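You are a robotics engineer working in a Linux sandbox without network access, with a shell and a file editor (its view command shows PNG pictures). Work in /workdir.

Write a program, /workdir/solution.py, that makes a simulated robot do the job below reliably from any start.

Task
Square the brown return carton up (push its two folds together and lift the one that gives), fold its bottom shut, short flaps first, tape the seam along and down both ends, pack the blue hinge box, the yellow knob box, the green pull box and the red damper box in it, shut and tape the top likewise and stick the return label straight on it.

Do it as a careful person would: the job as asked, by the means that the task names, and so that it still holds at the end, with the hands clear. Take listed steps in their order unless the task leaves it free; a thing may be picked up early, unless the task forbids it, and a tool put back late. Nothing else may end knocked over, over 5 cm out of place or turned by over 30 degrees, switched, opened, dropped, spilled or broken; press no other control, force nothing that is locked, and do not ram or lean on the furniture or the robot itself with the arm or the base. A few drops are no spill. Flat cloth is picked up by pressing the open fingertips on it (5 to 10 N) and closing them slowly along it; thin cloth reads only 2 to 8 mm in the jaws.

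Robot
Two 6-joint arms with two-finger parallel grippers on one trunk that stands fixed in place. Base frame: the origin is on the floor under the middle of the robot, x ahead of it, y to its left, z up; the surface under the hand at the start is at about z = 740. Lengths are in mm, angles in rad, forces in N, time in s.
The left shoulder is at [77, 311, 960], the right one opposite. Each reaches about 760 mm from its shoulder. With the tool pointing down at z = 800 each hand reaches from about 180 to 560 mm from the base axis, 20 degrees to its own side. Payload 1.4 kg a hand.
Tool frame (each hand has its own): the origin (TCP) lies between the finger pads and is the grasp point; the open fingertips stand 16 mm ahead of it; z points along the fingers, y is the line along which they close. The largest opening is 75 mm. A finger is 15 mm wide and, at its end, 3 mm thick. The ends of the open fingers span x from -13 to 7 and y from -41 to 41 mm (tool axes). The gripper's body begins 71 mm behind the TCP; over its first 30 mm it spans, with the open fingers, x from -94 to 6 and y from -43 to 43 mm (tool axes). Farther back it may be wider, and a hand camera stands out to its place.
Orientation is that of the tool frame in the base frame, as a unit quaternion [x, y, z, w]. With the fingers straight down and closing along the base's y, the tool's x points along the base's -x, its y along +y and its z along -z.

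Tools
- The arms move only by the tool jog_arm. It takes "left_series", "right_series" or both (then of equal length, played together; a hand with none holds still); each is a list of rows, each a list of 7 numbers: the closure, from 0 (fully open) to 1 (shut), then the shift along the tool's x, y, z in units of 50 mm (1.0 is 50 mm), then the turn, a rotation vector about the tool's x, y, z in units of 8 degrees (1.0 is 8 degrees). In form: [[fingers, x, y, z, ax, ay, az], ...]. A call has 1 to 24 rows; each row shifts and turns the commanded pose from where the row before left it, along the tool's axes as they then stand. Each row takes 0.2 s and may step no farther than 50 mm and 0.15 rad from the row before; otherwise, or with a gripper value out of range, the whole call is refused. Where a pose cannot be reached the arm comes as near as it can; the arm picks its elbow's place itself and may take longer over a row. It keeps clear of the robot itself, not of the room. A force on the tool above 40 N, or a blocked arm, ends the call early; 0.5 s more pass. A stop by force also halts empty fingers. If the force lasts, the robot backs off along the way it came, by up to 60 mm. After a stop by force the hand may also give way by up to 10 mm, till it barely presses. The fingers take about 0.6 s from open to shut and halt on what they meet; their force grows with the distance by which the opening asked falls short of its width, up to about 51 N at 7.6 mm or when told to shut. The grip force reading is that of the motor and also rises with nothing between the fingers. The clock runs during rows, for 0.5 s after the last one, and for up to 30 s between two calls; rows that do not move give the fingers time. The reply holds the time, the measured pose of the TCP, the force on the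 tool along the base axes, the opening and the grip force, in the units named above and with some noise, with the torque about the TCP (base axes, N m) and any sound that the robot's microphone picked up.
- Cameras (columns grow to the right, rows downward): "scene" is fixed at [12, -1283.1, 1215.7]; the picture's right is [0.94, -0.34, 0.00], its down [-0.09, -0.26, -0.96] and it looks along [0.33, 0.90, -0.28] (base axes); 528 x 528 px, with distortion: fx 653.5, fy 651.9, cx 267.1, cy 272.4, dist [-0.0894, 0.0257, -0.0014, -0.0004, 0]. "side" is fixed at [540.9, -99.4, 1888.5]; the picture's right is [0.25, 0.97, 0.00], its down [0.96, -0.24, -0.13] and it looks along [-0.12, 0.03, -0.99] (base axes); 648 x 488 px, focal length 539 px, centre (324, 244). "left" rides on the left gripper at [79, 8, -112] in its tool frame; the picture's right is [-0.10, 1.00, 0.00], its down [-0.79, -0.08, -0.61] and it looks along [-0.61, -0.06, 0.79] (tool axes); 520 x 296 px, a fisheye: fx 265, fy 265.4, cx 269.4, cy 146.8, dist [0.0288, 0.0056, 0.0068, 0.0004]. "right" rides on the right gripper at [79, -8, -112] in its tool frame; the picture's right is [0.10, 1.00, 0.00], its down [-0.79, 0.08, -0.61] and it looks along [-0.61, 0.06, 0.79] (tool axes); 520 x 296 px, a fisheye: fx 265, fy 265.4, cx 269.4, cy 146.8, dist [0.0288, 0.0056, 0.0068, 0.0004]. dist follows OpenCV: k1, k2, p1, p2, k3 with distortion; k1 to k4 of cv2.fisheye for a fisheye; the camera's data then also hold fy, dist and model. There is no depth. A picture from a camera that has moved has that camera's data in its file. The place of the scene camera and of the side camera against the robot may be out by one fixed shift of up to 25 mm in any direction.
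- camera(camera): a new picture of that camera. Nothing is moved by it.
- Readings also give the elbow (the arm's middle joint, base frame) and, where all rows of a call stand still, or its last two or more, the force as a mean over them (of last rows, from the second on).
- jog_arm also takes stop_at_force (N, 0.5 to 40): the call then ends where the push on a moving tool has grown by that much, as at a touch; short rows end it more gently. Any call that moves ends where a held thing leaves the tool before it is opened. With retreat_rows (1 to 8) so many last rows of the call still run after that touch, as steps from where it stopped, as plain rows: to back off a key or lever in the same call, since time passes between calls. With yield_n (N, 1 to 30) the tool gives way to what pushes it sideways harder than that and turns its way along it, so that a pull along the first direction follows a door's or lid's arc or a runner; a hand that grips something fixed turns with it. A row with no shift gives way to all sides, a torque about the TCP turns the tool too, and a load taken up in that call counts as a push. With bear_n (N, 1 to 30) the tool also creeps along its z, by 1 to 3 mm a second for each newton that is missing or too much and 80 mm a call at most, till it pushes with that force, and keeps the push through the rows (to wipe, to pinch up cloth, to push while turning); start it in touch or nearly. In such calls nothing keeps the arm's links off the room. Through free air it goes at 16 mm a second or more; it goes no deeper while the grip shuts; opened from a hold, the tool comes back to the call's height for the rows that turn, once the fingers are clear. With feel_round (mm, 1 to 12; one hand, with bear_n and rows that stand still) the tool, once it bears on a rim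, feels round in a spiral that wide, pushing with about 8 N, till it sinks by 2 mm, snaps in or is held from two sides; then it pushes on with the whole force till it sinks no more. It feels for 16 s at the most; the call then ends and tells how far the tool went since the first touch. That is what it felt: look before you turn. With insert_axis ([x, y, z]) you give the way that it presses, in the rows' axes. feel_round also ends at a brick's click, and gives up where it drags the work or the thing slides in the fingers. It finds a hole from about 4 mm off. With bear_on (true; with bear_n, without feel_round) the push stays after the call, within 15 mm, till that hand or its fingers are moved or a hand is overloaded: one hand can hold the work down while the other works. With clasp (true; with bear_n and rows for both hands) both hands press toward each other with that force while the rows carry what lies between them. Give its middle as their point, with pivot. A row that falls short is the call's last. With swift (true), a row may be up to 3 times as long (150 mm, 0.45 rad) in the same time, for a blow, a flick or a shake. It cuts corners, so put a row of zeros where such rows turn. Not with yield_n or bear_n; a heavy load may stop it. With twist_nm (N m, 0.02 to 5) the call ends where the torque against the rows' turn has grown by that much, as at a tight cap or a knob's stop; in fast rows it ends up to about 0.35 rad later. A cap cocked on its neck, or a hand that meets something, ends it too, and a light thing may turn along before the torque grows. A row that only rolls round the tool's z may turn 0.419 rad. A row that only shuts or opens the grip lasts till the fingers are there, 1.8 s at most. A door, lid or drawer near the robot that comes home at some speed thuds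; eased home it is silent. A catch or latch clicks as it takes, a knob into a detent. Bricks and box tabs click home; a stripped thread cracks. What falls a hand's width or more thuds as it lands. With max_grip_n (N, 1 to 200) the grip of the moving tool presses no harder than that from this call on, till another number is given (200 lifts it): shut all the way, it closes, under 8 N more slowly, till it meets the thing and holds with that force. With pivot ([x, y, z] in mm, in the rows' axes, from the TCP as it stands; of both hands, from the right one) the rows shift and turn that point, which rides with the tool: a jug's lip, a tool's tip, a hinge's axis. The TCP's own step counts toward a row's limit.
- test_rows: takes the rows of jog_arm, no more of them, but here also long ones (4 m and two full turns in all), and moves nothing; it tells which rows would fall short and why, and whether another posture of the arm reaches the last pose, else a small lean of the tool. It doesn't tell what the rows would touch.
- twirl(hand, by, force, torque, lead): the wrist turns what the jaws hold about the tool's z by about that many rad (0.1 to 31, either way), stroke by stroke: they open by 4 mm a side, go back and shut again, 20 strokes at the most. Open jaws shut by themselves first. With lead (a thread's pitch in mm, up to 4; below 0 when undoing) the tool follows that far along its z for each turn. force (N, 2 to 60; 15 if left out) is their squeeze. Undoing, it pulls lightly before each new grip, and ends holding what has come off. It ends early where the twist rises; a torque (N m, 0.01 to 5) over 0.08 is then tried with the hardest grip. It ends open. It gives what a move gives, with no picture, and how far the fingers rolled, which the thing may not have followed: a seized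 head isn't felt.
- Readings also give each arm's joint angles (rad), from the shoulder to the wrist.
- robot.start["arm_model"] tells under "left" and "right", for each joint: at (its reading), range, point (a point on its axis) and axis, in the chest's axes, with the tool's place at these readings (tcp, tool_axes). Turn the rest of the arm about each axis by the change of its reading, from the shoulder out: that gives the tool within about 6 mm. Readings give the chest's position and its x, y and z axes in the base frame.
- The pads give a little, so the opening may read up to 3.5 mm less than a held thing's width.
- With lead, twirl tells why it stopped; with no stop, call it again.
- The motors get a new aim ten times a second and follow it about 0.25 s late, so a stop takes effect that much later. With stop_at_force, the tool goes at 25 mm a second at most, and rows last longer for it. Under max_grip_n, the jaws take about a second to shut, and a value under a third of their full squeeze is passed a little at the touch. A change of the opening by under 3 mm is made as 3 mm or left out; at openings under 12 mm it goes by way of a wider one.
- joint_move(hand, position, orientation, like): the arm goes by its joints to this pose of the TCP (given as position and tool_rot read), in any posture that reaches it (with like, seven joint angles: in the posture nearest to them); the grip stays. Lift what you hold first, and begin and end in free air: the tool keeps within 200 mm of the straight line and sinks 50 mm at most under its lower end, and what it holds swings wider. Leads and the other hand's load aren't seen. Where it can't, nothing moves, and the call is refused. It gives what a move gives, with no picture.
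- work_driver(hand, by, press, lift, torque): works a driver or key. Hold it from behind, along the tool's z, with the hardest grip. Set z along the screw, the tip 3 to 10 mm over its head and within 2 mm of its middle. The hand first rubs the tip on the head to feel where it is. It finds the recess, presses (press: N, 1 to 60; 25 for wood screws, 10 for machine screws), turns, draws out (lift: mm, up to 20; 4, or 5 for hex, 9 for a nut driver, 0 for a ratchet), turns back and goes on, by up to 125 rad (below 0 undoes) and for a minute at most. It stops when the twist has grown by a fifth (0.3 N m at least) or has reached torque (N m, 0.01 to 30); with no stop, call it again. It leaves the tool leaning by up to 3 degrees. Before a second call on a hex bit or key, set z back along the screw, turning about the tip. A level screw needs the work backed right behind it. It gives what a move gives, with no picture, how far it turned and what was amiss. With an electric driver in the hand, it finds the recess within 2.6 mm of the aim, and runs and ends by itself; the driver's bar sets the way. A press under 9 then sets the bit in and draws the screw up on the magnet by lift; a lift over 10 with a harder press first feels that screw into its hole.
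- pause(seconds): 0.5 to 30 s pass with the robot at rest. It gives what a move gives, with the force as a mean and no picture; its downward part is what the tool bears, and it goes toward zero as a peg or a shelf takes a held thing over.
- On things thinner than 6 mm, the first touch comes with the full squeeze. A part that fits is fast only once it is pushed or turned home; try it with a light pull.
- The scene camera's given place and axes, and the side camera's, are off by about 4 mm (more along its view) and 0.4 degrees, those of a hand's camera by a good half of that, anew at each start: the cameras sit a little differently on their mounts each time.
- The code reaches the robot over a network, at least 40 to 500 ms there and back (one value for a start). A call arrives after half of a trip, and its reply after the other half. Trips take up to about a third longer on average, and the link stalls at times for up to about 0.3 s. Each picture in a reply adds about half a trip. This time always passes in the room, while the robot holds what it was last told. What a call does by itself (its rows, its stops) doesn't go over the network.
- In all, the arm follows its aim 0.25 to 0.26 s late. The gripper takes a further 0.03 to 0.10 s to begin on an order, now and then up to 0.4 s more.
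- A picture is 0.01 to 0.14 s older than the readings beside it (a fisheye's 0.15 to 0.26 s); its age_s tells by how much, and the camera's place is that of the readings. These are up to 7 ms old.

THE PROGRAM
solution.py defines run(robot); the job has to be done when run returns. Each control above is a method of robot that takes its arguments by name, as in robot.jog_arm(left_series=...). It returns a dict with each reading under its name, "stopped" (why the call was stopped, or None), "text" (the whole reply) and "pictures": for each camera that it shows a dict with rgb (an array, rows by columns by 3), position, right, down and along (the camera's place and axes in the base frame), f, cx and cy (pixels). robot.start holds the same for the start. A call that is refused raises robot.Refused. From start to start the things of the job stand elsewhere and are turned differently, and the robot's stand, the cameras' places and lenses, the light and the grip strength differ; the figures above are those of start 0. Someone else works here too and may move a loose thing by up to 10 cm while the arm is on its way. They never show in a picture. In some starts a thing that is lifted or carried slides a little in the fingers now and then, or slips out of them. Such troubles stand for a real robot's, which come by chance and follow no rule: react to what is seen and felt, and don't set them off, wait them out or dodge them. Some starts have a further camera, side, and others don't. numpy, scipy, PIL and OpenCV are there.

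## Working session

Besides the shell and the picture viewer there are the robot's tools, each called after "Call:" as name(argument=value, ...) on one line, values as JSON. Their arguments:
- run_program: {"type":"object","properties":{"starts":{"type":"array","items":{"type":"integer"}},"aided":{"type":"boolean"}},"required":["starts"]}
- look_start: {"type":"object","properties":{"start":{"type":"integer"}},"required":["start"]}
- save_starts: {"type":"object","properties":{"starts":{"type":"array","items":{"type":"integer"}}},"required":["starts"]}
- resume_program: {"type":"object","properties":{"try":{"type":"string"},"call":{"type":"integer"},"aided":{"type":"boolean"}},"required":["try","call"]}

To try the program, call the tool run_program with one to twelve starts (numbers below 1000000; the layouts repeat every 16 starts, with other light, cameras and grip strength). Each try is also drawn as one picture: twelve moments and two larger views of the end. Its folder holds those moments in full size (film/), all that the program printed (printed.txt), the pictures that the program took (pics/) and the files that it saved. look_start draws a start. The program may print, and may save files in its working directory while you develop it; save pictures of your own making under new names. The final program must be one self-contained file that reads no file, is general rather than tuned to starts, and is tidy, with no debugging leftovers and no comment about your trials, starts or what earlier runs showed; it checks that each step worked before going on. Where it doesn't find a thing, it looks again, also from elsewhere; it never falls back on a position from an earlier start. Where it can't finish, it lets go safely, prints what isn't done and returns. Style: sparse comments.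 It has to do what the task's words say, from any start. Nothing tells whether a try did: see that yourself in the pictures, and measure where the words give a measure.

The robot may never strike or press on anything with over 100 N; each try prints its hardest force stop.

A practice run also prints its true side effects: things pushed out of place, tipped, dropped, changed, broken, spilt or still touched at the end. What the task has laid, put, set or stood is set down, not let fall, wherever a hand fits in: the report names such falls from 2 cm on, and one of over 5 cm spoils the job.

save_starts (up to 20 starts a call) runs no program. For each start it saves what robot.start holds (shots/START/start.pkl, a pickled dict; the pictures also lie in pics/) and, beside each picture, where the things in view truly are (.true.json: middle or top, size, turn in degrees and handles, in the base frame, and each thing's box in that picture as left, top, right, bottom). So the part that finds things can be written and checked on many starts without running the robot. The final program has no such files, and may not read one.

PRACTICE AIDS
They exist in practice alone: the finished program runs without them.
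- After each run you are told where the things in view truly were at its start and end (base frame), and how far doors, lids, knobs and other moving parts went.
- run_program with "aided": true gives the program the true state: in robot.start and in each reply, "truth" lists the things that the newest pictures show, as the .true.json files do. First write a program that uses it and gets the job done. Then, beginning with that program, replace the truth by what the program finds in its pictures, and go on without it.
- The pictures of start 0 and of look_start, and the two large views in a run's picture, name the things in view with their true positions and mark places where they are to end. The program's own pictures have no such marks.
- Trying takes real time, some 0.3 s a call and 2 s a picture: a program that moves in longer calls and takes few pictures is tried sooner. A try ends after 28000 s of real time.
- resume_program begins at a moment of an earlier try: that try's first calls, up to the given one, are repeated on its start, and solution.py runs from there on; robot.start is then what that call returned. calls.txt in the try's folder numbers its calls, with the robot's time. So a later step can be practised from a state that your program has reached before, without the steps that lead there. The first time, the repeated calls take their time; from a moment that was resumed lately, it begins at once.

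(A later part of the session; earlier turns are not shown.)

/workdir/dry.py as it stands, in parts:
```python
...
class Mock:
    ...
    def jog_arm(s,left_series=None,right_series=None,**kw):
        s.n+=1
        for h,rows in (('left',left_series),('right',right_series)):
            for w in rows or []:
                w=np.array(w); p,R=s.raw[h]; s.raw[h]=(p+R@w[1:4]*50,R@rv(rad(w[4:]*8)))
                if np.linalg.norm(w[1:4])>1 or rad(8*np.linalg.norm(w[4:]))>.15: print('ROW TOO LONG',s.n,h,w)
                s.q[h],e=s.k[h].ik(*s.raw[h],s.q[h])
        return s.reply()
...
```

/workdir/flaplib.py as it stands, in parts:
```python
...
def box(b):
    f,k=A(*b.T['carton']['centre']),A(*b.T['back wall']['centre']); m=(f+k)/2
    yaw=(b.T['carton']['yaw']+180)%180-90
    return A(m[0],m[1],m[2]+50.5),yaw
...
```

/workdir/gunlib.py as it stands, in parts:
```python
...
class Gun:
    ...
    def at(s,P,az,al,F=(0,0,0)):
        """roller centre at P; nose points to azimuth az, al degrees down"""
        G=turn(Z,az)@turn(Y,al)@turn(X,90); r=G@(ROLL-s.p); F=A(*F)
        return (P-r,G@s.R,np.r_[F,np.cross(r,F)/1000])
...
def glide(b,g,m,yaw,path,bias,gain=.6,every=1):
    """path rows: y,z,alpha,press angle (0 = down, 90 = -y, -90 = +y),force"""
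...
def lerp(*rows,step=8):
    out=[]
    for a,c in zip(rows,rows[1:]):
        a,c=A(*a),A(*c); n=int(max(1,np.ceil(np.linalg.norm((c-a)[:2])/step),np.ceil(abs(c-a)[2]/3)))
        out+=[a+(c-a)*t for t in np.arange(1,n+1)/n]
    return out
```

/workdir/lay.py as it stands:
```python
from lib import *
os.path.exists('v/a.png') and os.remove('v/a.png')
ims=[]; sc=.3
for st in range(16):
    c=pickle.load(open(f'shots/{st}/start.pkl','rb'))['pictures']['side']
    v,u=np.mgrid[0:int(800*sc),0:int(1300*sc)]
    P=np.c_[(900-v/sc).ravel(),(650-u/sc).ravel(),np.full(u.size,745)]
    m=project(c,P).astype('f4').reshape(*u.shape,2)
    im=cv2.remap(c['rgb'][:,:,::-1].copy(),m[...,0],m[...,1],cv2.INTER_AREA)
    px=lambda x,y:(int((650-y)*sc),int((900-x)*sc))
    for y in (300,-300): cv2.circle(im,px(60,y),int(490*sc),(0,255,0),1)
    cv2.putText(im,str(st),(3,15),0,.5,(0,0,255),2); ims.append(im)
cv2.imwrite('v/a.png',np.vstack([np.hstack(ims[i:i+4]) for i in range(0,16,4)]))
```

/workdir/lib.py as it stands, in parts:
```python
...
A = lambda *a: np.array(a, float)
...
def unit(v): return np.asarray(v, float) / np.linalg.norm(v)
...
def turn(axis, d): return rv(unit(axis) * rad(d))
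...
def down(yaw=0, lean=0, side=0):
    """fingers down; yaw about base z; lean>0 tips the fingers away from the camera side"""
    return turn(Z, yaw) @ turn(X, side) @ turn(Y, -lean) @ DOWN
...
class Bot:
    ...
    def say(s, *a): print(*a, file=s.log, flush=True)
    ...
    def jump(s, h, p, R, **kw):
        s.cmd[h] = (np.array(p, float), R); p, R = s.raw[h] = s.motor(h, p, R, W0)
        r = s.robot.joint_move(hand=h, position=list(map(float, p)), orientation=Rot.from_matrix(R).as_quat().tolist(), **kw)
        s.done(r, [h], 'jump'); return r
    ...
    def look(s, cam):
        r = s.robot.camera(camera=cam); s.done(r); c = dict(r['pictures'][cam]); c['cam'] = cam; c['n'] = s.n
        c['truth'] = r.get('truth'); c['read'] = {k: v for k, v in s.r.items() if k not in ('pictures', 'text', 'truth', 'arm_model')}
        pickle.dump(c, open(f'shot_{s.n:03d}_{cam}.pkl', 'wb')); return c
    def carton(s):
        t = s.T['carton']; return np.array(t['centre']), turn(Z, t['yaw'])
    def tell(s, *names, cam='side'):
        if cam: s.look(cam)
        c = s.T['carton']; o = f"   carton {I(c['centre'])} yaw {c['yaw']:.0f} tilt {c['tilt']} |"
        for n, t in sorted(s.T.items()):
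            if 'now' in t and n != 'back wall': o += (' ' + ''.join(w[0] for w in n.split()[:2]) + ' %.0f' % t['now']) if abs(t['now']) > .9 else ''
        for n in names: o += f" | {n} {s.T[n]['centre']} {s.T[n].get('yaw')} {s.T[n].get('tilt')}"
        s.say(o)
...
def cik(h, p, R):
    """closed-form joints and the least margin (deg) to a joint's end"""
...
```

```bash
cd /workdir && for f in exp_square.py exp_over.py exp_stand.py flaplib.py exp_long.py exp_tape1.py exp_tape2.py fliplib.py ll; do echo "#### $f"; cat $f; done
```

```text
#### exp_square.py
import sys; sys.path.insert(0,'/workdir')
from lib import *
def run(robot):
    b=Bot(robot,('015_start12',2),cal=12); b.tell()
    c,C=b.carton(); c[2]=740; yaw=b.T['carton']['yaw']
    W=lambda x,y,z:c+C@A(x,y,z)
    tip=lambda p,R,F=(0,0,0):(p-R@A(0,-3,15),R,C@A(*F))
    one=lambda p,R,F=(0,0,0):(p-R@A(0,-39,16),R,C@A(*F))
    RL=down(yaw,0,25)
    b.go('left',tip(W(75,-140,60),RL),tip(W(75,-140,5),RL),g=1); b.go('left',tip(W(75,-110,5),RL),tip(W(75,-120,5),RL),v=8); b.tell()
    c,C=b.carton(); c[2]=740; yaw=b.T['carton']['yaw']; RL=down(yaw,0,35)
    b.go('left',tip(W(0,-139,11),RL)); b.go('left',tip(W(0,-139,0),RL,(0,0,-2)),v=3)
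    h=lambda:(b.pose('left')[0]+b.pose('left')[1]@A(0,-3,15))[2]-740
    z0=h(); b.say('z0',z0)
    b.go('left',tip(W(0,-139,z0+8),RL),tip(W(0,-136,z0+5),RL),v=3); b.say(h()-z0)
    b.go('left',tip(W(0,-119,z0+4.5),RL),v=3); b.say(h()-z0); b.tell(); b.look('left')
    b.go('left',tip(W(0,-119,z0+3),RL,(0,0,-8)),v=3); b.say(h()-z0); b.tell(); b.look('left')
    c,C=b.carton(); c[2]=740; yaw=b.T['carton']['yaw']
    RR=down(yaw+90,0,42); y=-105
    b.go('right',one(W(280,y,50),RR),g=0); b.go('right',one(W(275,y,10),RR)); b.go('right',one(W(275,y,0),RR,(0,0,-1)),v=4)
    b.go('right',one(W(252,y,0),RR,(-1,0,-1)),v=4); b.tell()
    def arc(t):
        a=rad(t); r=150-10-12*min(1,t/50); return one(W(110+r*np.cos(a)+3*np.sin(a),y,r*np.sin(a)),RR,(-1.,0,2*np.cos(a)))
    t0=0
    for t in (15,30,50,70,90,105):
        b.go('right',*[arc(u) for u in np.linspace(t0,t,5)[1:]],v=8); b.tell(); t0=t
    b.go('right',one(W(110,y,128),RR),one(W(130,y,135),RR),v=8); b.tell(); b.wait(3); b.tell()
#### exp_over.py
import sys; sys.path.insert(0,'/workdir')
from fliplib import *
def run(robot):
    b=Bot(robot,('024_start12',31),cal=12); b.tell()
    c,C=b.carton(); c[2]=740; yaw=b.T['carton']['yaw']
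    W=lambda x,y,z:c+C@A(x,y,z)
    one=lambda p,R,F=(0,0,0):(p-R@A(0,-39,16),R,C@A(*F))
    RR=down(yaw+90,0,42); y=-105
    def arc(t,o=3,f=0,y=y):
        a=rad(t); r=128; return one(W(110+r*np.cos(a)+o*np.sin(a),y,r*np.sin(a)-o*np.cos(a)),RR,(-f*np.sin(a),0,f*np.cos(a)))
    p,R,w=b.cmd['left']; t=p+R@A(6,-3,15); R=turn(C@Y,-25)@R
    b.go('left',(t-R@A(6,-3,15),R,w),w=4); b.tell()
    b.go('right',*[arc(u,f=3) for u in np.linspace(105,135,6)],v=15); b.tell(); b.wait(20); b.tell()
    b.go('right',*[arc(u,o=8) for u in np.linspace(135,60,10)],one(W(230,y,130),RR),v=15); b.tell(); b.wait(5); b.tell()
    b.go('left',(t-R@A(6,-3,15),R),(t-R@A(6,-3,15)+5*Z,R),(p-25*C@Y+20*Z,R),(p-25*C@Y+C@A(-140,0,100),R),v=15); b.tell()
    K=turn(Z,yaw+90); m=W(0,0,78)+C@X*25; at=(0,37)
    b.both([clamp('left',m+60*Z,K,at,gap=40),clamp('left',m,K,at,gap=30)],[clamp('right',m+40*Z,K,at,gap=40),clamp('right',m,K,at,gap=35)],gl=.45,gr=.45); b.tell()
    b.both([clamp('left',m,K,at),clamp('left',m,K,at,6)],[clamp('right',m,K,at),clamp('right',m,K,at,6)],v=8); b.tell(); b.look('scene')
    flip(b,m,K,at,A(430,20,0),0,78,127); b.tell(); b.look('scene')
    m=A(430,20,867); K=turn(Y,90)
    b.both([clamp('left',m,K,at),clamp('left',m,K,at,gap=40)],[clamp('right',m,K,at),clamp('right',m,K,at,gap=40)],v=10); b.tell(); b.look('scene')
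    parts(b,'carton','back wall','left wall','right wall')
#### exp_stand.py
import sys; sys.path.insert(0,'/workdir')
from fliplib import *
def run(robot):
    b=Bot(robot,('033_start12',43),cal=12); b.tell()
    c,C=b.carton(); c[2]=740; yaw=b.T['carton']['yaw']+90
    e0=c+turn(Z,yaw)@X*127; e1=A(400-78,-20,740)
    def st(): b.tell(); parts(b,'left wall','right wall','back wall'); b.look('scene')
    at=lambda e,th,beta,yaw=0,depth=28:tip_pose(e,yaw,th,beta,-1,0,depth,35)
    p,R=at(e0,0,15,yaw)
    b.both([(A(300,420,950),down(0,10))],[b.cmd['right'][0]+A(-40,-30,30),(p-R@A(0,0,55),R)],gl=0,gr=.3)
    b.go('right',(p,R),v=10); b.grip('right',1); st()
    b.go('right',at(e0-40*X,20,8,yaw),at(e0-110*X,42,5,yaw),v=12,w=5); st()
    b.go('right',at(e0+A(-170,0,30),55,5),v=12,w=5); st()
    b.go('right',at(e1+A(10,0,30),65,5),v=12,w=5); st()
    b.go('right',at(e1+10*Z,75,0),at(e1+5*Z,85,0),v=10,w=4); st()
    b.go('right',at(e1,90,0),v=10,w=4); st()
    b.grip('right',.5); st()
    p,R=b.cmd['right'][:2]; b.go('right',(p-R@A(0,0,55),R),v=10); st()
#### flaplib.py
from lib import *
def box(b):
    f,k=A(*b.T['carton']['centre']),A(*b.T['back wall']['centre']); m=(f+k)/2
    yaw=(b.T['carton']['yaw']+180)%180-90
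    return A(m[0],m[1],m[2]+50.5),yaw
def short(m,yaw,h,t,r=58,o=0,f=0,lean=35):
    s=1 if h=='left' else -1; C=turn(Z,yaw); a=rad(t)
    u=A(0,-s*np.sin(a),np.cos(a)); n=A(0,s*np.cos(a),np.sin(a))
    R=down(yaw-s*90,lean); P=m+C@(A(0,s*110,-3.5)+r*u+(3.5+o)*n)
    return (P-R@A(0,0,15),R,-f*C@n)
def long(m,yaw,h,t,r=58,o=0,f=0,lean=45,y=0):
    s=1 if h=='left' else -1; C=turn(Z,yaw); a=rad(t)
    u=A(-s*np.sin(a),0,np.cos(a)); n=A(s*np.cos(a),0,np.sin(a))
    R=down(yaw-s*90,lean); P=m+C@(A(s*75,s*y,0)+r*u+(3.5+o+4*np.cos(a))*n)
    return (P-R@A(0,0,15),R,-f*C@n)
def roll(m,yaw,h,t,r=52,y=82,lean=60,back=0,tq=0):
    s=1 if h=='left' else -1; C=turn(Z,yaw); Q=C@turn(Y,-s*t); R=Q@down(-s*90,lean)
    return (m+C@A(s*75,s*y,0)+Q@A(s*1.75,0,r)-back*R@Z,R,np.r_[0,0,0,-s*tq*C@Y])
def hold(m,yaw,z,f=0,y=10,lean=45):
    C=turn(Z,yaw); R=down(yaw-90,lean); return (m+C@A(0,y,z)-R@A(4,0,16),R,-f*Z)
#### exp_long.py
import sys; sys.path.insert(0,'/workdir')
from flaplib import *
from gunlib import *
def run(robot):
    b=Bot(robot,('043_start12',118),cal=12); b.tell()
    m,yaw=box(b); b.say(m,yaw); C=turn(Z,yaw)
    up=lambda w,d:(w[0]+A(*d),w[1])
    RO=lambda t,**k:roll(m,yaw,'left',t,y=78,r=48,lean=55,**k); pin=RO(0)[:2]
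    r=long(m,yaw,'right',0,o=15,y=-25)
    b.both([b.cmd['left'][0]+A(0,100,45),RO(0,back=70)],[b.cmd['right'][0]+A(0,-40,55),up(r,(0,-40,45)),r],gl=.5)
    b.go('left',pin,v=15); b.grip('left',1); b.tell()
    T=list(range(0,91,5)); f=lambda t:np.interp(t,[0,10,30,60],[0,7,7,5]); y=lambda t:np.interp(t,[50,90],[-25,-10])
    b.go('right',long(m,yaw,'right',0,y=-25,o=2))
    b.track(dict(left=[(*pin,-f(t)*np.cos(rad(t))*C@X) for t in T],right=[long(m,yaw,'right',t,f=f(t),y=y(t)) for t in T]),gain=.5); b.tell()
    b.both([pin],[long(m,yaw,'right',90,f=14,y=-10)]); b.tell()
    for T in ([0,10,20],[30,40,50],[60,70]):
        b.go('left',*[RO(t,tq=min(.45,t*.04)) for t in T],v=8,w=4); b.tell()
    b.grip('left',.8); b.go('left',RO(70,back=50),v=15); b.tell()
    m,yaw=box(b); l=long(m,yaw,'left',40,o=20,y=45)
    b.go('left',up(b.cmd['left'],(0,0,70)),up(l,(0,20,20)),l,g=1)
    b.go('left',*[long(m,yaw,'left',t,f=min(9,(t-40)*.25),y=45) for t in range(40,91,10)],v=8); b.tell()
    b.look('scene'); b.wait(15)
    b.both(*[[long(m,yaw,h,t,o=o,y=y) for t,o in((90,0),(75,0),(60,3),(40,20))] for h,y in (('left',45),('right',-10))],v=12); b.tell()
    b.both([b.cmd['left'][0]+A(0,120,20),(A(330,330,980),down(-20,20))],[b.cmd['right'][0]+A(0,-170,20),(A(420,-270,940),down(10,10))],gr=.2)
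    p,R=take(b,Gun(-66,10))
    p1=A(370,-300,p[2]); R1=down(-80,10)
    b.go('right',(p1+100*Z,R1),(p1+15*Z,R1),v=25); b.go('right',(p1-2*Z,R1),v=4); b.kin['right'].load=None; b.go('right',(p1,R1)); b.grip('right',.2); b.tell('red tape gun')
    b.go('right',(p1+110*Z,R1),(p1+110*Z,down(10,5)))
    take(b,Gun(-56,12,1)); b.tell('red tape gun'); b.look('scene')
#### exp_tape1.py
import sys; sys.path.insert(0,'/workdir')
from flaplib import *
from gunlib import *
def run(robot):
    b=Bot(robot,('047_start12',179),cal=12); b.tell('red tape gun')
    m,yaw=box(b); C=turn(Z,yaw); g=Gun(-56,12,1)
    b.go('left',hold(m,yaw,75,y=120),hold(m,yaw,65),g=.25)
    b.go('left',hold(m,yaw,40),hold(m,yaw,25,8),v=8); b.tell()
    b.go('left',hold(m,yaw,3.5,14),v=6,g=.5); b.go('left',hold(m,yaw,3.5,18)); b.tell()
    m,yaw=box(b); C=turn(Z,yaw)
    G=lambda y,z,al,fy=0,fz=0:g.at(m+C@A(0,y,z+3.5),yaw-90,al,C@A(0,fy,fz))
    def st(*c):
        b.tell('red tape gun'); b.say('   roller',I(C.T@(g.roller(*b.pose('right'))-m)),[k for k in b.T if 'tape' in k])
        for k in c: b.look(k)
    b.go('right',g.at(m+A(0,-400,-10),-90,20),G(-250,-55,70),G(-150,-55,85),v=30); st('scene')
    b.go('right',G(-125.5,-55,85),G(-125.5,-55,85,6),v=5); st()
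    b.go('right',G(-125.5,0,85,6),v=6); st()
    b.go('right',*[G(-113.5-12*np.cos(a),12*np.sin(a),80,6*np.cos(a),-10*np.sin(a)) for a in rad(A(30,60,90))],G(-80,12,70,0,-12),v=6); st('scene')
    b.go('left',hold(m,yaw,3.5),hold(m,yaw,40,y=60),hold(m,yaw,0,y=260)); 
    b.go('left',view('left',m+A(120,230,60),m+A(0,-60,0),off=14),g=0); st('left','scene')
    b.go('right',G(0,12,65,0,-12),v=6); st('left','scene')
#### exp_tape2.py
import sys; sys.path.insert(0,'/workdir')
from flaplib import *
from gunlib import *
def run(robot):
    b=Bot(robot,('048_start12',202),cal=12); b.tell('red tape gun')
    m,yaw=box(b); C=turn(Z,yaw); g=Gun(-56,12,1)
    b.jump('left',A(450,330,1000),down(-30,20)); b.jump('left',A(150,620,1150),down(60,60))
    def st(*c):
        b.tell('red tape gun')
        for k in c: b.look(k)
    bias=np.zeros(3); E=113.5
    def go(*rows,**k): glide(b,g,m,yaw,lerp(*rows,**k),bias,every=2); st('scene')
    go((-10,12,65,0,12),(60,12,45,0,9),(100,12,33,0,4))
    go((100,12,33,0,4),(E,12,33,0,1),(E+8,8,33,0,0),(E+11,0,33,0,0),(E+11,-20,33,90,1),step=5)
    go((E+11,-20,33,90,1),(E+11,-70,33,90,1.5))
    go((E+11,-70,33,90,1.5),(E+11,-75,45,90,1.5))
    go((E+11,-75,45,90,1.5),(E+18,-80,60,90,1.5))
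    go((E+18,-80,60,90,0),(E+40,-90,60,90,0))
    b.go('right',g.at(m+A(0,170,60),-90,50),g.at(m+A(0,-300,80),-90,50)); st('scene')
#### fliplib.py
from lib import *
def clamp(h, c, C, at, F=0, gap=0, kap=38, phi=23):
    """C: columns forward, left, up at the start of the flip; at=(forward, up) offset of the contact"""
    s = 1 if h == 'left' else -1; n = -s * Y; f = turn(Y, phi) @ X
    R = C @ frame(np.cos(rad(kap)) * n + np.sin(rad(kap)) * f, -f)
    P = c + C @ A(at[0], s * (113.5 + gap), at[1]); r = R @ A(6, 0, 16); w = F * C @ n
    return (P - r, R, np.r_[w, np.cross(r, w) / 1000])
def flip(b, c, C, at, c1, yaw1, h0, h1, F=8, n=12, cuts=(0,99)):
    P = {h: [] for h in b.g}; y0 = deg(np.arctan2(C[1, 0], C[0, 0]))
    for t in np.linspace(0, 1, n + 1):
        a = rad(90 * t); q = c + (c1 - c) * t; q[2] = 755 + h0 * np.cos(a) + h1 * np.sin(a)
        for h in P: P[h].append(clamp(h, q, turn(Z, y0 + (yaw1 - y0) * t) @ turn(Y, 90 * t), at, F))
    for h in P: P[h].append(clamp(h, A(*c1[:2], 740 + h1), turn(Z, yaw1) @ turn(Y, 90), at, F))
    for i,j in zip(cuts,cuts[1:]):
        b.both(P['left'][i:j], P['right'][i:j], v=12, w=5); b.tell(); b.look('scene')
def parts(b, *names):
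    b.say('   ', {n: I(b.T[n]['centre']).tolist() for n in names if n in b.T})
def tip_pose(e, yaw, th, beta, side, y=0, depth=18, psi=0):
    """e: pivot edge's middle on the table; th: pitch of the tube; beta: outward bend of the held flap"""
    C = turn(Z, yaw) @ turn(Y, th); Fl = C @ turn(Y, beta)
    P = e + C @ A(-177, y, 155) - Fl @ X * (76 - depth)
    return P, Fl @ turn(Z, psi) @ frame(X, side * Y)
#### ll
#!/bin/bash
cat $(ls -d /workdir/runs/$1* | tail -1)/log.txt | sed 's/  */ /g; s/\[ /[/g'
```

View /workdir/start0/pics/000_side.png

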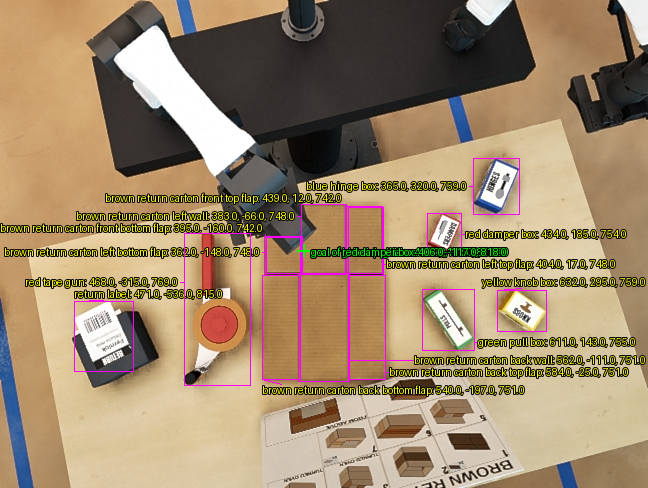

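View /workdir/start0/pics/000_scene.png

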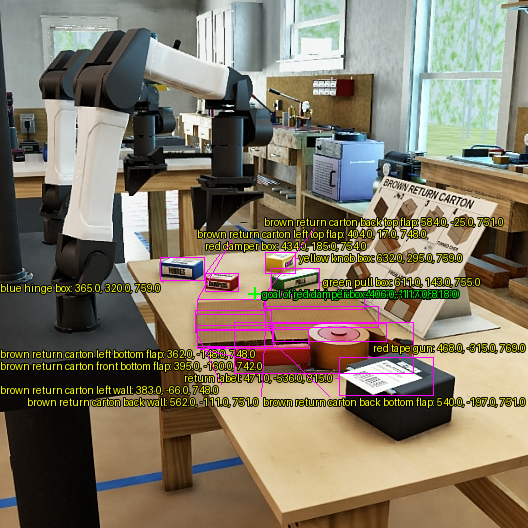

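```bash
cd /workdir && ./ll 051 | cut -c1-150 | head -60; echo; ./ll 049 | cut -c1-170 | head -50; cat runs/051*/printed.txt | tail -20 | cut -c1-300
```

```text
 carton [328 -19 866] yaw -88 tilt 90 | bb 90 bt 2 fb 90 lb 90 lw 90 rb 90 rw 90 | red tape gun [407.0, -9.0, 1080.0] -87.0 91
204 jump l [451 331 1000] lag [1 1 0] [0 0 0] F [3 1 1] o 75 
205 jump l [149 621 1150] lag [-1 1 0] [0 0 0] F [0 1 1] o 75 
206 want [-2 12] at [1 -9 13] al 63 63 bias [-0.5 0.5 0. ] F [0 -1 6]
 ['heard: rip']
208 want [13 12] at [0 13 13] al 58 59 bias [-0.7 0.7 0. ] F [0 -3 6]
 ['heard: rip']
210 want [29 12] at [0 29 13] al 54 55 bias [-0.7 0.6 0. ] F [1 -3 4]
 ['heard: rip']
212 want [44 12] at [0 44 12] al 49 51 bias [-0.5 0.5 0. ] F [0 -3 3]
 ['heard: rip']
214 want [60 12] at [0 59 12] al 45 47 bias [-0.5 0.5 0. ] F [-1 -4 5]
 ['heard: rip']
216 want [76 12] at [0 78 12] al 40 42 bias [-0.4 0.3 0. ] F [-2 -4 1]
218 want [92 12] at [0 93 13] al 35 38 bias [-0.4 0.1 0. ] F [-1 -5 0]
 carton [328 -19 866] yaw -88 tilt 90 | bb 90 bt 2 fb 90 lb 90 lw 90 rb 90 rw 90 | red tape gun [398.0, 166.0, 1054.0] -88.0 91
222 want [104 12] at [1 105 13] al 33 36 bias [-0.4 0. 0. ] F [1 -1 -3]
224 want [114 12] at [0 114 14] al 33 36 bias [-0.6 -0. 0. ] F [-1 -4 -4]
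226 want [122 8] at [-1 122 14] al 33 36 bias [-0.3 -0.3 -0.6] F [-2 -6 -4]
228 want [124 0] at [1 127 3] al 33 36 bias [-0.1 -0.6 -1.5] F [-1 -4 -4]
230 want [124 -10] at [0 124 -15] al 33 35 bias [0.1 -1. -1.3] F [1 3 -3]
232 want [124 -20] at [-2 118 -22] al 33 34 bias [0.6 -1. -1.1] F [1 4 -4]
 carton [329 -30 866] yaw -88 tilt 90 | bb 90 bt 1 fb 90 lb 90 lw 90 rb 90 rw 90 | red tape gun [396.0, 188.0, 1015.0] -90.0 90
235 want [124 -27] at [-2 119 -25] al 33 34 bias [0.9 -1. -1.3] F [-1 -2 -4]
237 want [124 -41] at [-1 119 -41] al 33 34 bias [1.2 -1. -1.6] F [-1 -2 -3]
239 want [124 -56] at [-1 117 -55] al 33 34 bias [1.4 -1. -1.7] F [-1 -2 -3]
241 want [124 -70] at [-1 116 -69] al 33 34 bias [1.5 -1. -1.8] F [0 1 -4]
 carton [329 -32 866] yaw -88 tilt 90 | bb 90 bt 1 fb 90 ft 1 lb 90 lw 90 rb 90 rw 90 | red tape gun [398.0, 186.0, 968.0] -90.0 90
 ['heard: snap']
244 want [124 -71] at [1 110 -87] al 36 35 bias [1.1 -1. -0.4] F [0 6 -6]
246 want [124 -74] at [2 107 -76] al 42 40 bias [0.5 -1. 0.2] F [1 6 -4]
 carton [329 -39 866] yaw -89 tilt 90 | bb 90 bt 1 fb 90 ft 1 lb 90 lw 90 rb 90 rw 90 | red tape gun [402.0, 159.0, 971.0] -90.0 90
250 want [126 -76] at [1 107 -76] al 48 45 bias [0.1 -1. 0.3] F [0 4 -4]
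252 want [129 -78] at [1 110 -79] al 54 51 bias [-0.1 -1. 0.4] F [1 2 -5]
254 want [132 -80] at [1 111 -80] al 60 57 bias [-0.3 -1. 0.4] F [-1 1 -4]
 carton [329 -51 866] yaw -90 tilt 90 | bb 90 bt 1 fb 90 ft 1 lb 90 lw 90 rb 90 rw 90 | red tape gun [401.0, 133.0, 978.0] -90.0 90
257 want [137 -82] at [4 128 -73] al 60 60 bias [-0.5 -0.4 -0.6] F [0 -1 -4]
259 want [148 -88] at [1 147 -86] al 60 61 bias [-0.3 -0.1 -1.4] F [0 -4 -4]
 carton [329 -51 866] yaw -90 tilt 90 | bb 90 bt 1 fb 90 ft 1 lb 90 lw 90 rb 90 rw 90 | red tape gun [400.0, 161.0, 973.0] -88.0 90
 UNREACHABLE right [412. 255.8 1148.6] 14.9 [126. 130. 13. -22. 266. -103.]
 ["right hand out of reach, app: row 16 (row 16: the arm would meet the robot's body; short by 18.0 mm and 0.087 rad)"]

 carton [328 -19 866] yaw -88 tilt 90 | bb 90 bt 2 fb 90 lb 90 lw 90 rb 90 rw 90 | red tape gun [407.0, -9.0, 1080.0] -87.0 91
204 jump l [451 331 1000] lag [1 1 0] [0 0 0] F [3 1 1] o 75 
205 l [300 480 900] lag [0 0 0] [0 0 0] F [1 1 0] o 75 
206 r [405 121 1129] lag [-3 6 10] [7 -1 2] F [0 -3 3] o 22 
 ['heard: rip, rip']
 carton [328 -19 866] yaw -88 tilt 90 | bb 90 bt 2 fb 90 lb 90 lw 90 rb 90 rw 90 | red tape gun [402.0, 84.0, 1081.0] -80.0 92
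 roller [4 89 18] ['red tape gun']
209 r [403 175 1092] lag [-3 9 -25] [5 2 2] F [0 -3 -4] o 22 
 ['heard: rip, snap, rip, snap']
 carton [329 -18 866] yaw -87 tilt 90 | bb 90 bt 2 fb 90 lb 91 lw 90 rb 91 rw 90 | red tape gun [396.0, 136.0, 1043.0] -88.0 89
 roller [-7 132 -15] ['red tape gun']
212 r [408 177 1100] lag [3 -10 -5] [0 1 -2] F [1 2 -3] o 22 
 carton [329 -28 866] yaw -88 tilt 90 | bb 90 bt 1 fb 90 lb 91 lw 90 rb 91 rw 90 | red tape gun [396.0, 135.0, 1055.0] -90.0 90
 roller [-3 115 -1] ['red tape gun']
215 r [407 175 1082] lag [2 -11 7] [0 0 -2] F [0 1 0] o 22 
 ['heard: rip, snap']
 carton [329 -30 866] yaw -88 tilt 90 | bb 90 bt 2 fb 90 lb 90 lw 90 rb 91 rw 90 | red tape gun [396.0, 133.0, 1038.0] -89.0 91
 roller [-3 114 -19] ['red tape gun']
218 r [408 185 1022] lag [3 -11 -9] [-1 1 -2] F [-2 -4 -3] o 22 
 carton [330 -46 866] yaw -89 tilt 90 | bb 90 bt 1 fb 90 lb 90 lw 90 rb 90 rw 90 | red tape gun [397.0, 139.0, 981.0] -91.0 89
 roller [-5 111 -73] ['red tape gun']
221 r [410 213 1000] lag [6 -14 -8] [0 1 -3] F [-2 -5 -3] o 22 
 carton [330 -47 866] yaw -89 tilt 90 | bb 90 bt 1 fb 90 lb 90 lw 90 rb 90 rw 90 | red tape gun [402.0, 158.0, 967.0] -91.0 90
 roller [-3 113 -80] ['red tape gun']
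224 r [409 256 962] lag [7 -15 -5] [3 1 -3] F [-3 -8 -4] o 22 
 carton [330 -47 866] yaw -89 tilt 90 | bb 90 bt 1 fb 90 ft 1 lb 90 lw 90 rb 90 rw 90 | red tape gun [401.0, 194.0, 943.0] -92.0 90
 roller [-5 124 -88] ['red tape gun']
 UNREACHABLE right [401.5 285. 947.7] 1.8 [129. 161. 24. -46. 262. -130.]
227 r [404 268 911] lag [3 -31 -17] [1 2 -2] F [0 -3 -3] o 22 
 carton [330 -47 866] yaw -89 tilt 90 | bb 90 bt 1 fb 90 ft 1 lb 90 lw 90 rb 90 rw 90 | red tape gun [397.0, 200.0, 906.0] -91.0 89
 roller [-8 112 -107] ['red tape gun']
Traceback (most recent call last):
  File "solution.py", line 19, in run
    b.go('right',g.at(m+A(0,170,60),-90,50),g.at(m+A(0,-300,80),-90,50)); st('scene')
    ~~~~^^^^^^^^^^^^^^^^^^^^^^^^^^^^^^^^^^^^^^^^^^^^^^^^^^^^^^^^^^^^^^^^
  File "/workdir/lib.py", line 183, in go
    def go(s, h, *pts, g=None, v=40, w=7.5, tag='', **kw): return s.play({h: s.way(h, pts, g, v, w)}, tag, **kw)
                                                                  ~~~~~~^^^^^^^^^^^^^^^^^^^^^^^^^^^^^^^^^^^^^^^^
  File "/workdir/lib.py", line 129, in play
    r = s.robot.jog_arm(**args, **kw)
Refused: row 1 steps farther than a row can; nothing moved
```

```bash
cd /workdir && cat > solution.py <<'E'
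import sys; sys.path.insert(0,'/workdir')
from flaplib import *
from gunlib import *
def run(robot):
    b=Bot(robot,('048_start12',202),cal=12); b.tell('red tape gun')
    m,yaw=box(b); C=turn(Z,yaw); g=Gun(-56,12,1)
    b.jump('left',A(450,330,1000),down(-30,20)); b.jump('left',A(150,620,1150),down(60,60))
    def st(*c):
        b.tell('red tape gun')
        for k in c: b.look(k)
    bias=np.zeros(3); E=113.5
    def go(*rows,**k): b.say('--',rows); glide(b,g,m,yaw,lerp(*rows,**k),bias,every=2)
    go((-10,12,65,0,12),(0,12,60,0,6),step=3)
    go((0,12,60,0,6),(15,12,60,0,3),step=3)
    go((15,12,60,0,3),(30,12,60,0,1.5),step=3); st('scene')
    go((30,12,60,0,1.5),(33,12,60,0,10),(45,12,60,0,10),step=3); st('scene')
    go((45,12,60,0,10),(100,12,28,0,10),step=3); st('scene')
    go((100,12,28,0,10),(100,12,28,0,0),(100,50,40,0,0),step=6); st('scene')
    b.say(robot.jog_arm(right_series=[[1,0,0,0,0,0,0]])['text'])
E
```

```text
(no output)
```

Call:
resume_program(try="048_start12", call=202, aided=true)

```text
start 12: the program ran to its end; ended at 514 s after 58 calls; force stops 0; side effects: rc gun is still touched; picture: runs/054_start12/film.png
truly, at the start (base frame, mm): brown return carton middle [430.0, 133.0, 742.0], turned -94.0 degrees; blue hinge box middle [457.0, 318.0, 759.0], turned 5.0 degrees; brown return carton inside top [386.0, 137.0, 818.0], turned -94.0 degrees; yellow knob box middle [555.0, 435.0, 759.0], turned 135.0 degrees; green pull box middle [685.0, 58.0, 755.0], turned -119.0 degrees; red damper box middle [673.0, 280.0, 754.0], turned -76.0 degrees; return label middle [547.0, -405.0, 815.0], turned -90.0 degrees; brown return carton back bottom flap middle [330.0, -9.0, 751.0], turned to 0.0 degrees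 (shut 90.0, open 0.0); brown return carton back wall middle [418.0, -16.0, 751.0], turned to 178.0 degrees (shut 90.0, open 0.0); brown return carton left bottom flap middle [348.0, 175.0, 748.0], turned to 0.0 degrees (shut 90.0, open 0.0); brown return carton left wall middle [433.0, 168.0, 748.0], turned to 2.0 degrees (shut 90.0, open 0.0); brown return carton front bottom flap middle [341.0, 140.0, 742.0], turned to 0.0 degrees (shut 90.0, open 0.0); brown return carton back top flap middle [507.0, -23.0, 751.0], turned to 0.0 degrees (shut 90.0, open 0.0); brown return carton left top flap middle [517.0, 162.0, 748.0], turned to 0.0 degrees (shut 90.0, open 0.0); brown return carton front top flap middle [519.0, 126.0, 742.0], turned to 0.0 degrees (shut 90.0, open 0.0); red tape gun middle [545.0, -205.0, 769.0], turned 24.0 degrees
truly, at the end (base frame, mm): brown return carton middle [339.0, -19.0, 866.0], turned -88.0 degrees; blue hinge box middle [458.0, 318.0, 759.0], turned 4.0 degrees; brown return carton inside top [416.0, -16.0, 911.0], turned -88.0 degrees; yellow knob box middle [555.0, 435.0, 759.0], turned 135.0 degrees; green pull box middle [685.0, 58.0, 755.0], turned -119.0 degrees; red damper box middle [673.0, 280.0, 754.0], turned -76.0 degrees; return label middle [547.0, -405.0, 815.0], turned -90.0 degrees; red tape gun middle [405.0, 156.0, 1096.0], turned -88.0 degrees; brown return carton left bottom flap middle [413.0, 58.0, 913.0], turned to 90.3 degrees (shut 90.0, open 0.0); brown return carton left wall middle [411.0, 96.0, 866.0], turned to 90.3 degrees (shut 90.0, open 0.0); brown return carton back bottom flap middle [454.0, -13.0, 917.0], turned to 90.2 degrees (shut 90.0, open 0.0); brown return carton front bottom flap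 middle [377.0, -18.0, 917.0], turned to 90.3 degrees (shut 90.0, open 0.0); brown return carton back wall middle [493.0, -12.0, 866.0], turned to 89.7 degrees (shut 90.0, open 0.0); brown return carton left top flap middle [411.0, 96.0, 782.0], turned to 0.0 degrees (shut 90.0, open 0.0); brown return carton right bottom flap middle [419.0, -89.0, 913.0], turned to 90.3 degrees (shut 90.0, open 0.0); brown return carton back top flap middle [492.0, -12.0, 778.0], turned to 1.5 degrees (shut 90.0, open 0.0)
truly, parts that move: brown return carton back bottom flap turns from 90 (shut) to 0 (open) degrees: 0 at the start, 0 to 90.3 on the way, 90.2 at the end; brown return carton back wall turns from 90 (shut) to 0 (open) degrees: 178 at the start, 89.7 to 178 on the way, 89.7 at the end; brown return carton left bottom flap turns from 90 (shut) to 0 (open) degrees: 0 at the start, 0 to 90.4 on the way, 90.3 at the end; brown return carton left wall turns from 90 (shut) to 0 (open) degrees: 2 at the start, 2 to 90.3 on the way, 90.3 at the end; brown return carton front bottom flap turns from 90 (shut) to 0 (open) degrees: 0 at the start, 0 to 90.4 on the way, 90.3 at the end; brown return carton back top flap turns from 90 (shut) to 0 (open) degrees: 0 at the start, 0 to 1.8 on the way, 1.5 at the end; brown return carton left top flap turns from 90 (shut) to 0 (open) degrees: 0 at the start, 0 to 0 on the way, 0 at the end; brown return carton front top flap turns from 90 (shut) to 0 (open) degrees: 0 at the start, 0 to 0 on the way, 0 at the end
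```

```bash
cd /workdir && ./ll | cut -c1-130 | sed 's/bias.*F/F/' | paste -sd' ' | sed "s/ \['heard: / <</g; s/'\]/>>/g; s/ \([0-9]* want\)/\n\1/g; s/ --/\n--/g" | cut -c1-260; ls $(ls -d runs/* | tail -1)/pics | tail
```

```text
 carton [328 -19 866] yaw -88 tilt 90 | bb 90 bt 2 fb 90 lb 90 lw 90 rb 90 rw 90 | red tape gun [407.0, -9.0, 1080.0] -87.0 91 204 jump l [451 331 1000] lag [1 1 0] [0 0 0] F [3 1 1] o 75  205 jump l [149 621 1150] lag [-1 1 0] [0 0 0] F [0 1 1] o 75 
-- ((-10, 12, 65, 0, 12), (0, 12, 60, 0, 6))
206 want [-8 12] at [2 -10 14] al 64 64 F [0 2 7]
208 want [-2 12] at [1 -2 14] al 61 62 F [0 -2 4]  <<rip>>
-- ((0, 12, 60, 0, 6), (15, 12, 60, 0, 3))
210 want [3 12] at [0 1 15] al 60 61 F [0 -2 0]
212 want [9 12] at [-1 9 15] al 60 61 F [-1 -3 -1]
214 want [15 12] at [1 16 16] al 60 62 F [0 -2 -1]
-- ((15, 12, 60, 0, 3), (30, 12, 60, 0, 1.5))
215 want [18 12] at [1 19 16] al 60 62 F [0 -2 -2]
217 want [24 12] at [1 26 16] al 60 62 F [-1 -2 -3]
219 want [30 12] at [-1 32 17] al 60 62 F [0 -2 -3]  carton [328 -19 866] yaw -88 tilt 90 | bb 90 bt 2 fb 90 lb 90 lw 90 rb 90 rw 90 | red tape gun [401.0, 39.0, 1079.0] -86.0 91
-- ((30, 12, 60, 0, 1.5), (33, 12, 60, 0, 10), (45, 12, 60, 0, 10))  <<rip>>
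222 want [33 12] at [-2 33 13] al 60 62 F [-2 -2 8]
224 want [39 12] at [-1 35 14] al 60 60 F [-1 -2 5]  <<rip>>
226 want [45 12] at [-1 39 14] al 60 60 F [-1 -2 5]  carton [328 -19 866] yaw -88 tilt 90 | bb 90 bt 2 fb 90 lb 90 lw 90 rb 90 rw 90 | red tape gun [403.0, 51.0, 1078.0] -87.0 91
-- ((45, 12, 60, 0, 10), (100, 12, 28, 0, 10))
229 want [48 12] at [0 51 14] al 58 60 F [-1 -3 4]
231 want [54 12] at [0 56 13] al 55 57 F [-1 -5 6]  <<rip>>
233 want [59 12] at [1 60 13] al 52 53 F [0 -4 5]
235 want [65 12] at [0 68 12] al 48 50 F [-1 -4 4]
237 want [71 12] at [0 71 12] al 45 47 F [0 -4 4]
239 want [77 12] at [0 77 11] al 41 43 F [-1 -4 5]  <<rip>>
241 want [83 12] at [0 82 10] al 38 40 F [-1 -4 4]
243 want [88 12] at [0 90 9] al 35 37 F [-1 -4 5]
245 want [94 12] at [0 95 9] al 31 34 F [-1 -5 4]  <<rip>>
247 want [100 12] at [0 101 8] al 28 31 F [-1 -6 5]  carton [328 -19 866] yaw -88 tilt 90 | bb 90 bt 2 fb 90 lb 90 lw 90 rb 90 rw 90 | red tape gun [400.0, 175.0, 1045.0] -88.0 91
-- ((100, 12, 28, 0, 10), (100, 12, 28, 0, 0), (100, 50, 40, 0, 0))
250 want [100 12] at [1 100 17] al 28 30 F [0 -2 -4]
252 want [100 23] at [0 103 17] al 31 33 F [0 3 -5]
254 want [100 34] at [0 102 32] al 35 37 F [1 4 -4]
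256 want [100 45] at [0 101 44] al 38 39 F [2 2 -5]  carton [328 -19 866] yaw -88 tilt 90 | bb 90 bt 2 fb 90 lb 90 lw 90 rb 90 rw 90 | red tape gun [394.0, 157.0, 1096.0] -88.0 91 clock: 513.5 left_position: [148.9, 623.1, 1161.2] left_tool_rot: [-0.427, 0.74,
275_scene.json
275_scene.png
295_side.json
295_side.png
296_scene.json
296_scene.png
305_side.json
305_side.png
306_scene.json
306_scene.png
```

```bash
cd /workdir && python3 - <<'E'
import cv2,numpy as np
d='runs/054_start12/pics/'
a=cv2.imread(d+'305_side.png'); s=cv2.imread(d+'306_scene.png')
a=cv2.resize(a[120:360,200:480],None,fx=2.4,fy=2.4,interpolation=cv2.INTER_CUBIC)
print(a.shape,s.shape)
cv2.imwrite('v/a.png',np.hstack([a,cv2.resize(s,(576,576))]))
E
```

```text
(576, 672, 3) (528, 528, 3)
```

View /workdir/v/a.png

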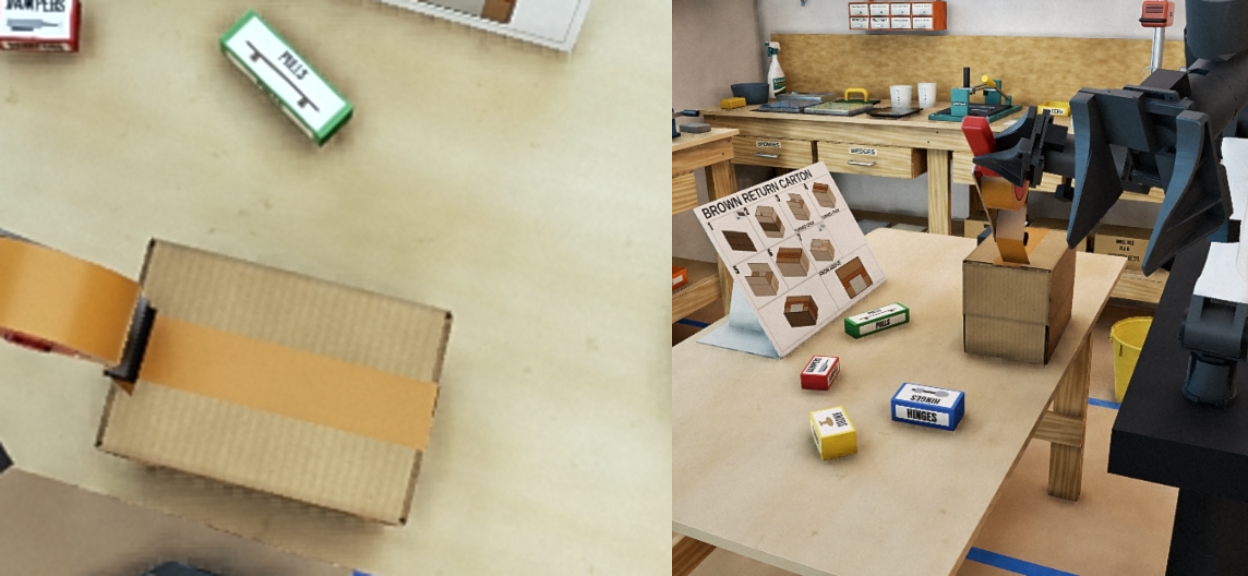

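```bash
cd /workdir
cat > t.py <<'E'
from gunlib import *
def path(zt):
    E=125
    return [(-E-30,-55,85),(-E,-55,85),(-E,0,85),(-100,12,75),(0,12,50),(100,12,28),(E,0,25),(E,-60,25),(E,-60,48),(E+25,-50,48)]
def margin(h,g,c,az,zt):
    m=99;why=''
    d=turn(Z,az+90)
    for y,z,al in path(zt):
        p,R,_=g.at(A(*c,zt)+d@A(0,y,z),az,al); q,mm=cik(h,p,R)
        W=p+R@A(-44,0,-166.3); b=A(60,300 if h=='left' else -300,960)
        zz=R[:,2]; u=unit((W-b)*[1,1,0]); dd=unit(u*(zz@u)+Z*zz[2]); j3=W-74*dd
        for P in (W,j3):
            cl=np.hypot(max(P[0]-130,0),max(P[2]-900,0))-45; mm=min(mm,cl/3)
        ob=A(60,-b[1],960); mm=min(mm,(np.linalg.norm(W-ob)-170)/3)
        m=min(m,mm)
    return m
for h,azs in (('right',(0,-20,-35,-50,-65,-80)),('left',(-90,-105,-120,-135,-150,-170))):
  for lam in (10,22):
    g=Gun(-56,lam,1)
    for az in azs:
        out=[]
        for x in (330,370,410,450,490,530):
            best=max((min(margin(h,g,(x,y),az,zt) for zt in (920,848)),y) for y in range(-250,251,50))
            out.append('%d:%3.0f@%4d'%(x,*best))
        print(h,lam,az,*out)
E
python3 t.py; python3 lay.py 2>/dev/null | head -40
```

```text
right 10 0 330:-14@ 200 370:-14@ 250 410:-14@ 200 450:-15@ 150 490:-24@ 100 530:-37@  50
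right 10 -20 330:-14@ 200 370:-14@ 200 410:-14@  50 450:-14@  50 490:-13@ 200 530: -4@ 100
right 10 -35 330:-15@ 150 370:-15@ 100 410:-15@   0 450:-14@   0 490:-13@ 150 530: -2@ 150
right 10 -50 330:-15@  50 370:-15@   0 410:-15@-100 450:-15@-100 490: -7@  50 530:  4@  50
right 10 -65 330:-15@ -50 370:-15@ -50 410:-15@ -50 450: -7@ -50 490:  5@ -50 530: 15@   0
right 10 -80 330:-15@-100 370:-11@-100 410: -1@-100 450:  2@   0 490:  5@ -50 530:  9@ -50
right 22 0 330:-15@ 250 370:-15@ 250 410:-16@ 200 450:-25@ 150 490:-34@ 100 530:-48@  50
right 22 -20 330:-15@ 200 370:-15@ 200 410:-15@ 200 450:-15@ 250 490: -5@ 200 530: -9@ 100
right 22 -35 330:-15@ 150 370:-15@ 150 410:-15@ 150 450:-15@ 150 490: -6@ 150 530:  6@ 150
right 22 -50 330:-22@ 100 370:-21@  50 410:-15@  50 450:-12@ 100 490: -2@ 100 530:  6@ 100
right 22 -65 330:-33@  50 370:-27@  50 410:-21@  50 450:-13@ 100 490: -6@ 100 530: -4@  50
right 22 -80 330:-39@ 100 370:-32@ 100 410:-26@ 100 450:-22@  50 490:-16@  50 530:-13@   0
left 10 -90 330:-25@ 250 370:-19@ 250 410:-14@ 250 450: -8@ 250 490: -2@ 250 530:  3@ 250
left 10 -105 330:-15@ 250 370: -9@ 250 410: -4@ 250 450:  0@ 200 490:  3@ 200 530:  9@ 150
left 10 -120 330:-11@ 200 370: -5@ 200 410: -0@ 100 450:  7@-150 490: 14@-150 530: 20@-100
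left 10 -135 330: -1@-100 370:  7@-100 410: 13@-100 450: 17@-100 490: 26@-150 530: 18@ -50
left 10 -150 330: 13@-150 370: 14@-150 410: 16@-150 450: 12@-100 490: -2@   0 530:-22@   0
left 10 -170 330:  7@-150 370: -0@ -50 410: -9@  50 450:-28@  50 490:-48@  50 530:-67@  50
left 22 -90 330:-60@ 250 370:-47@ 250 410:-37@ 250 450:-29@ 250 490:-22@ 250 530:-16@ 250
left 22 -105 330:-38@-200 370:-29@-200 410:-26@-150 450:-18@-150 490:-11@-150 530: -6@-100
left 22 -120 330:-26@-150 370:-18@-150 410:-11@-150 450: -1@-200 490:  2@-150 530:  9@-150
left 22 -135 330:-11@-150 370: -5@-150 410:  0@-150 450:  4@-150 490: 15@-200 530: 12@-200
left 22 -150 330: -3@-200 370: -1@-200 410:  2@-200 450:  6@-200 490: -2@-150 530:-12@ -50
left 22 -170 330: -5@-250 370: -9@-200 410:-16@-150 450:-26@ -50 490:-36@   0 530:-54@ 100
```

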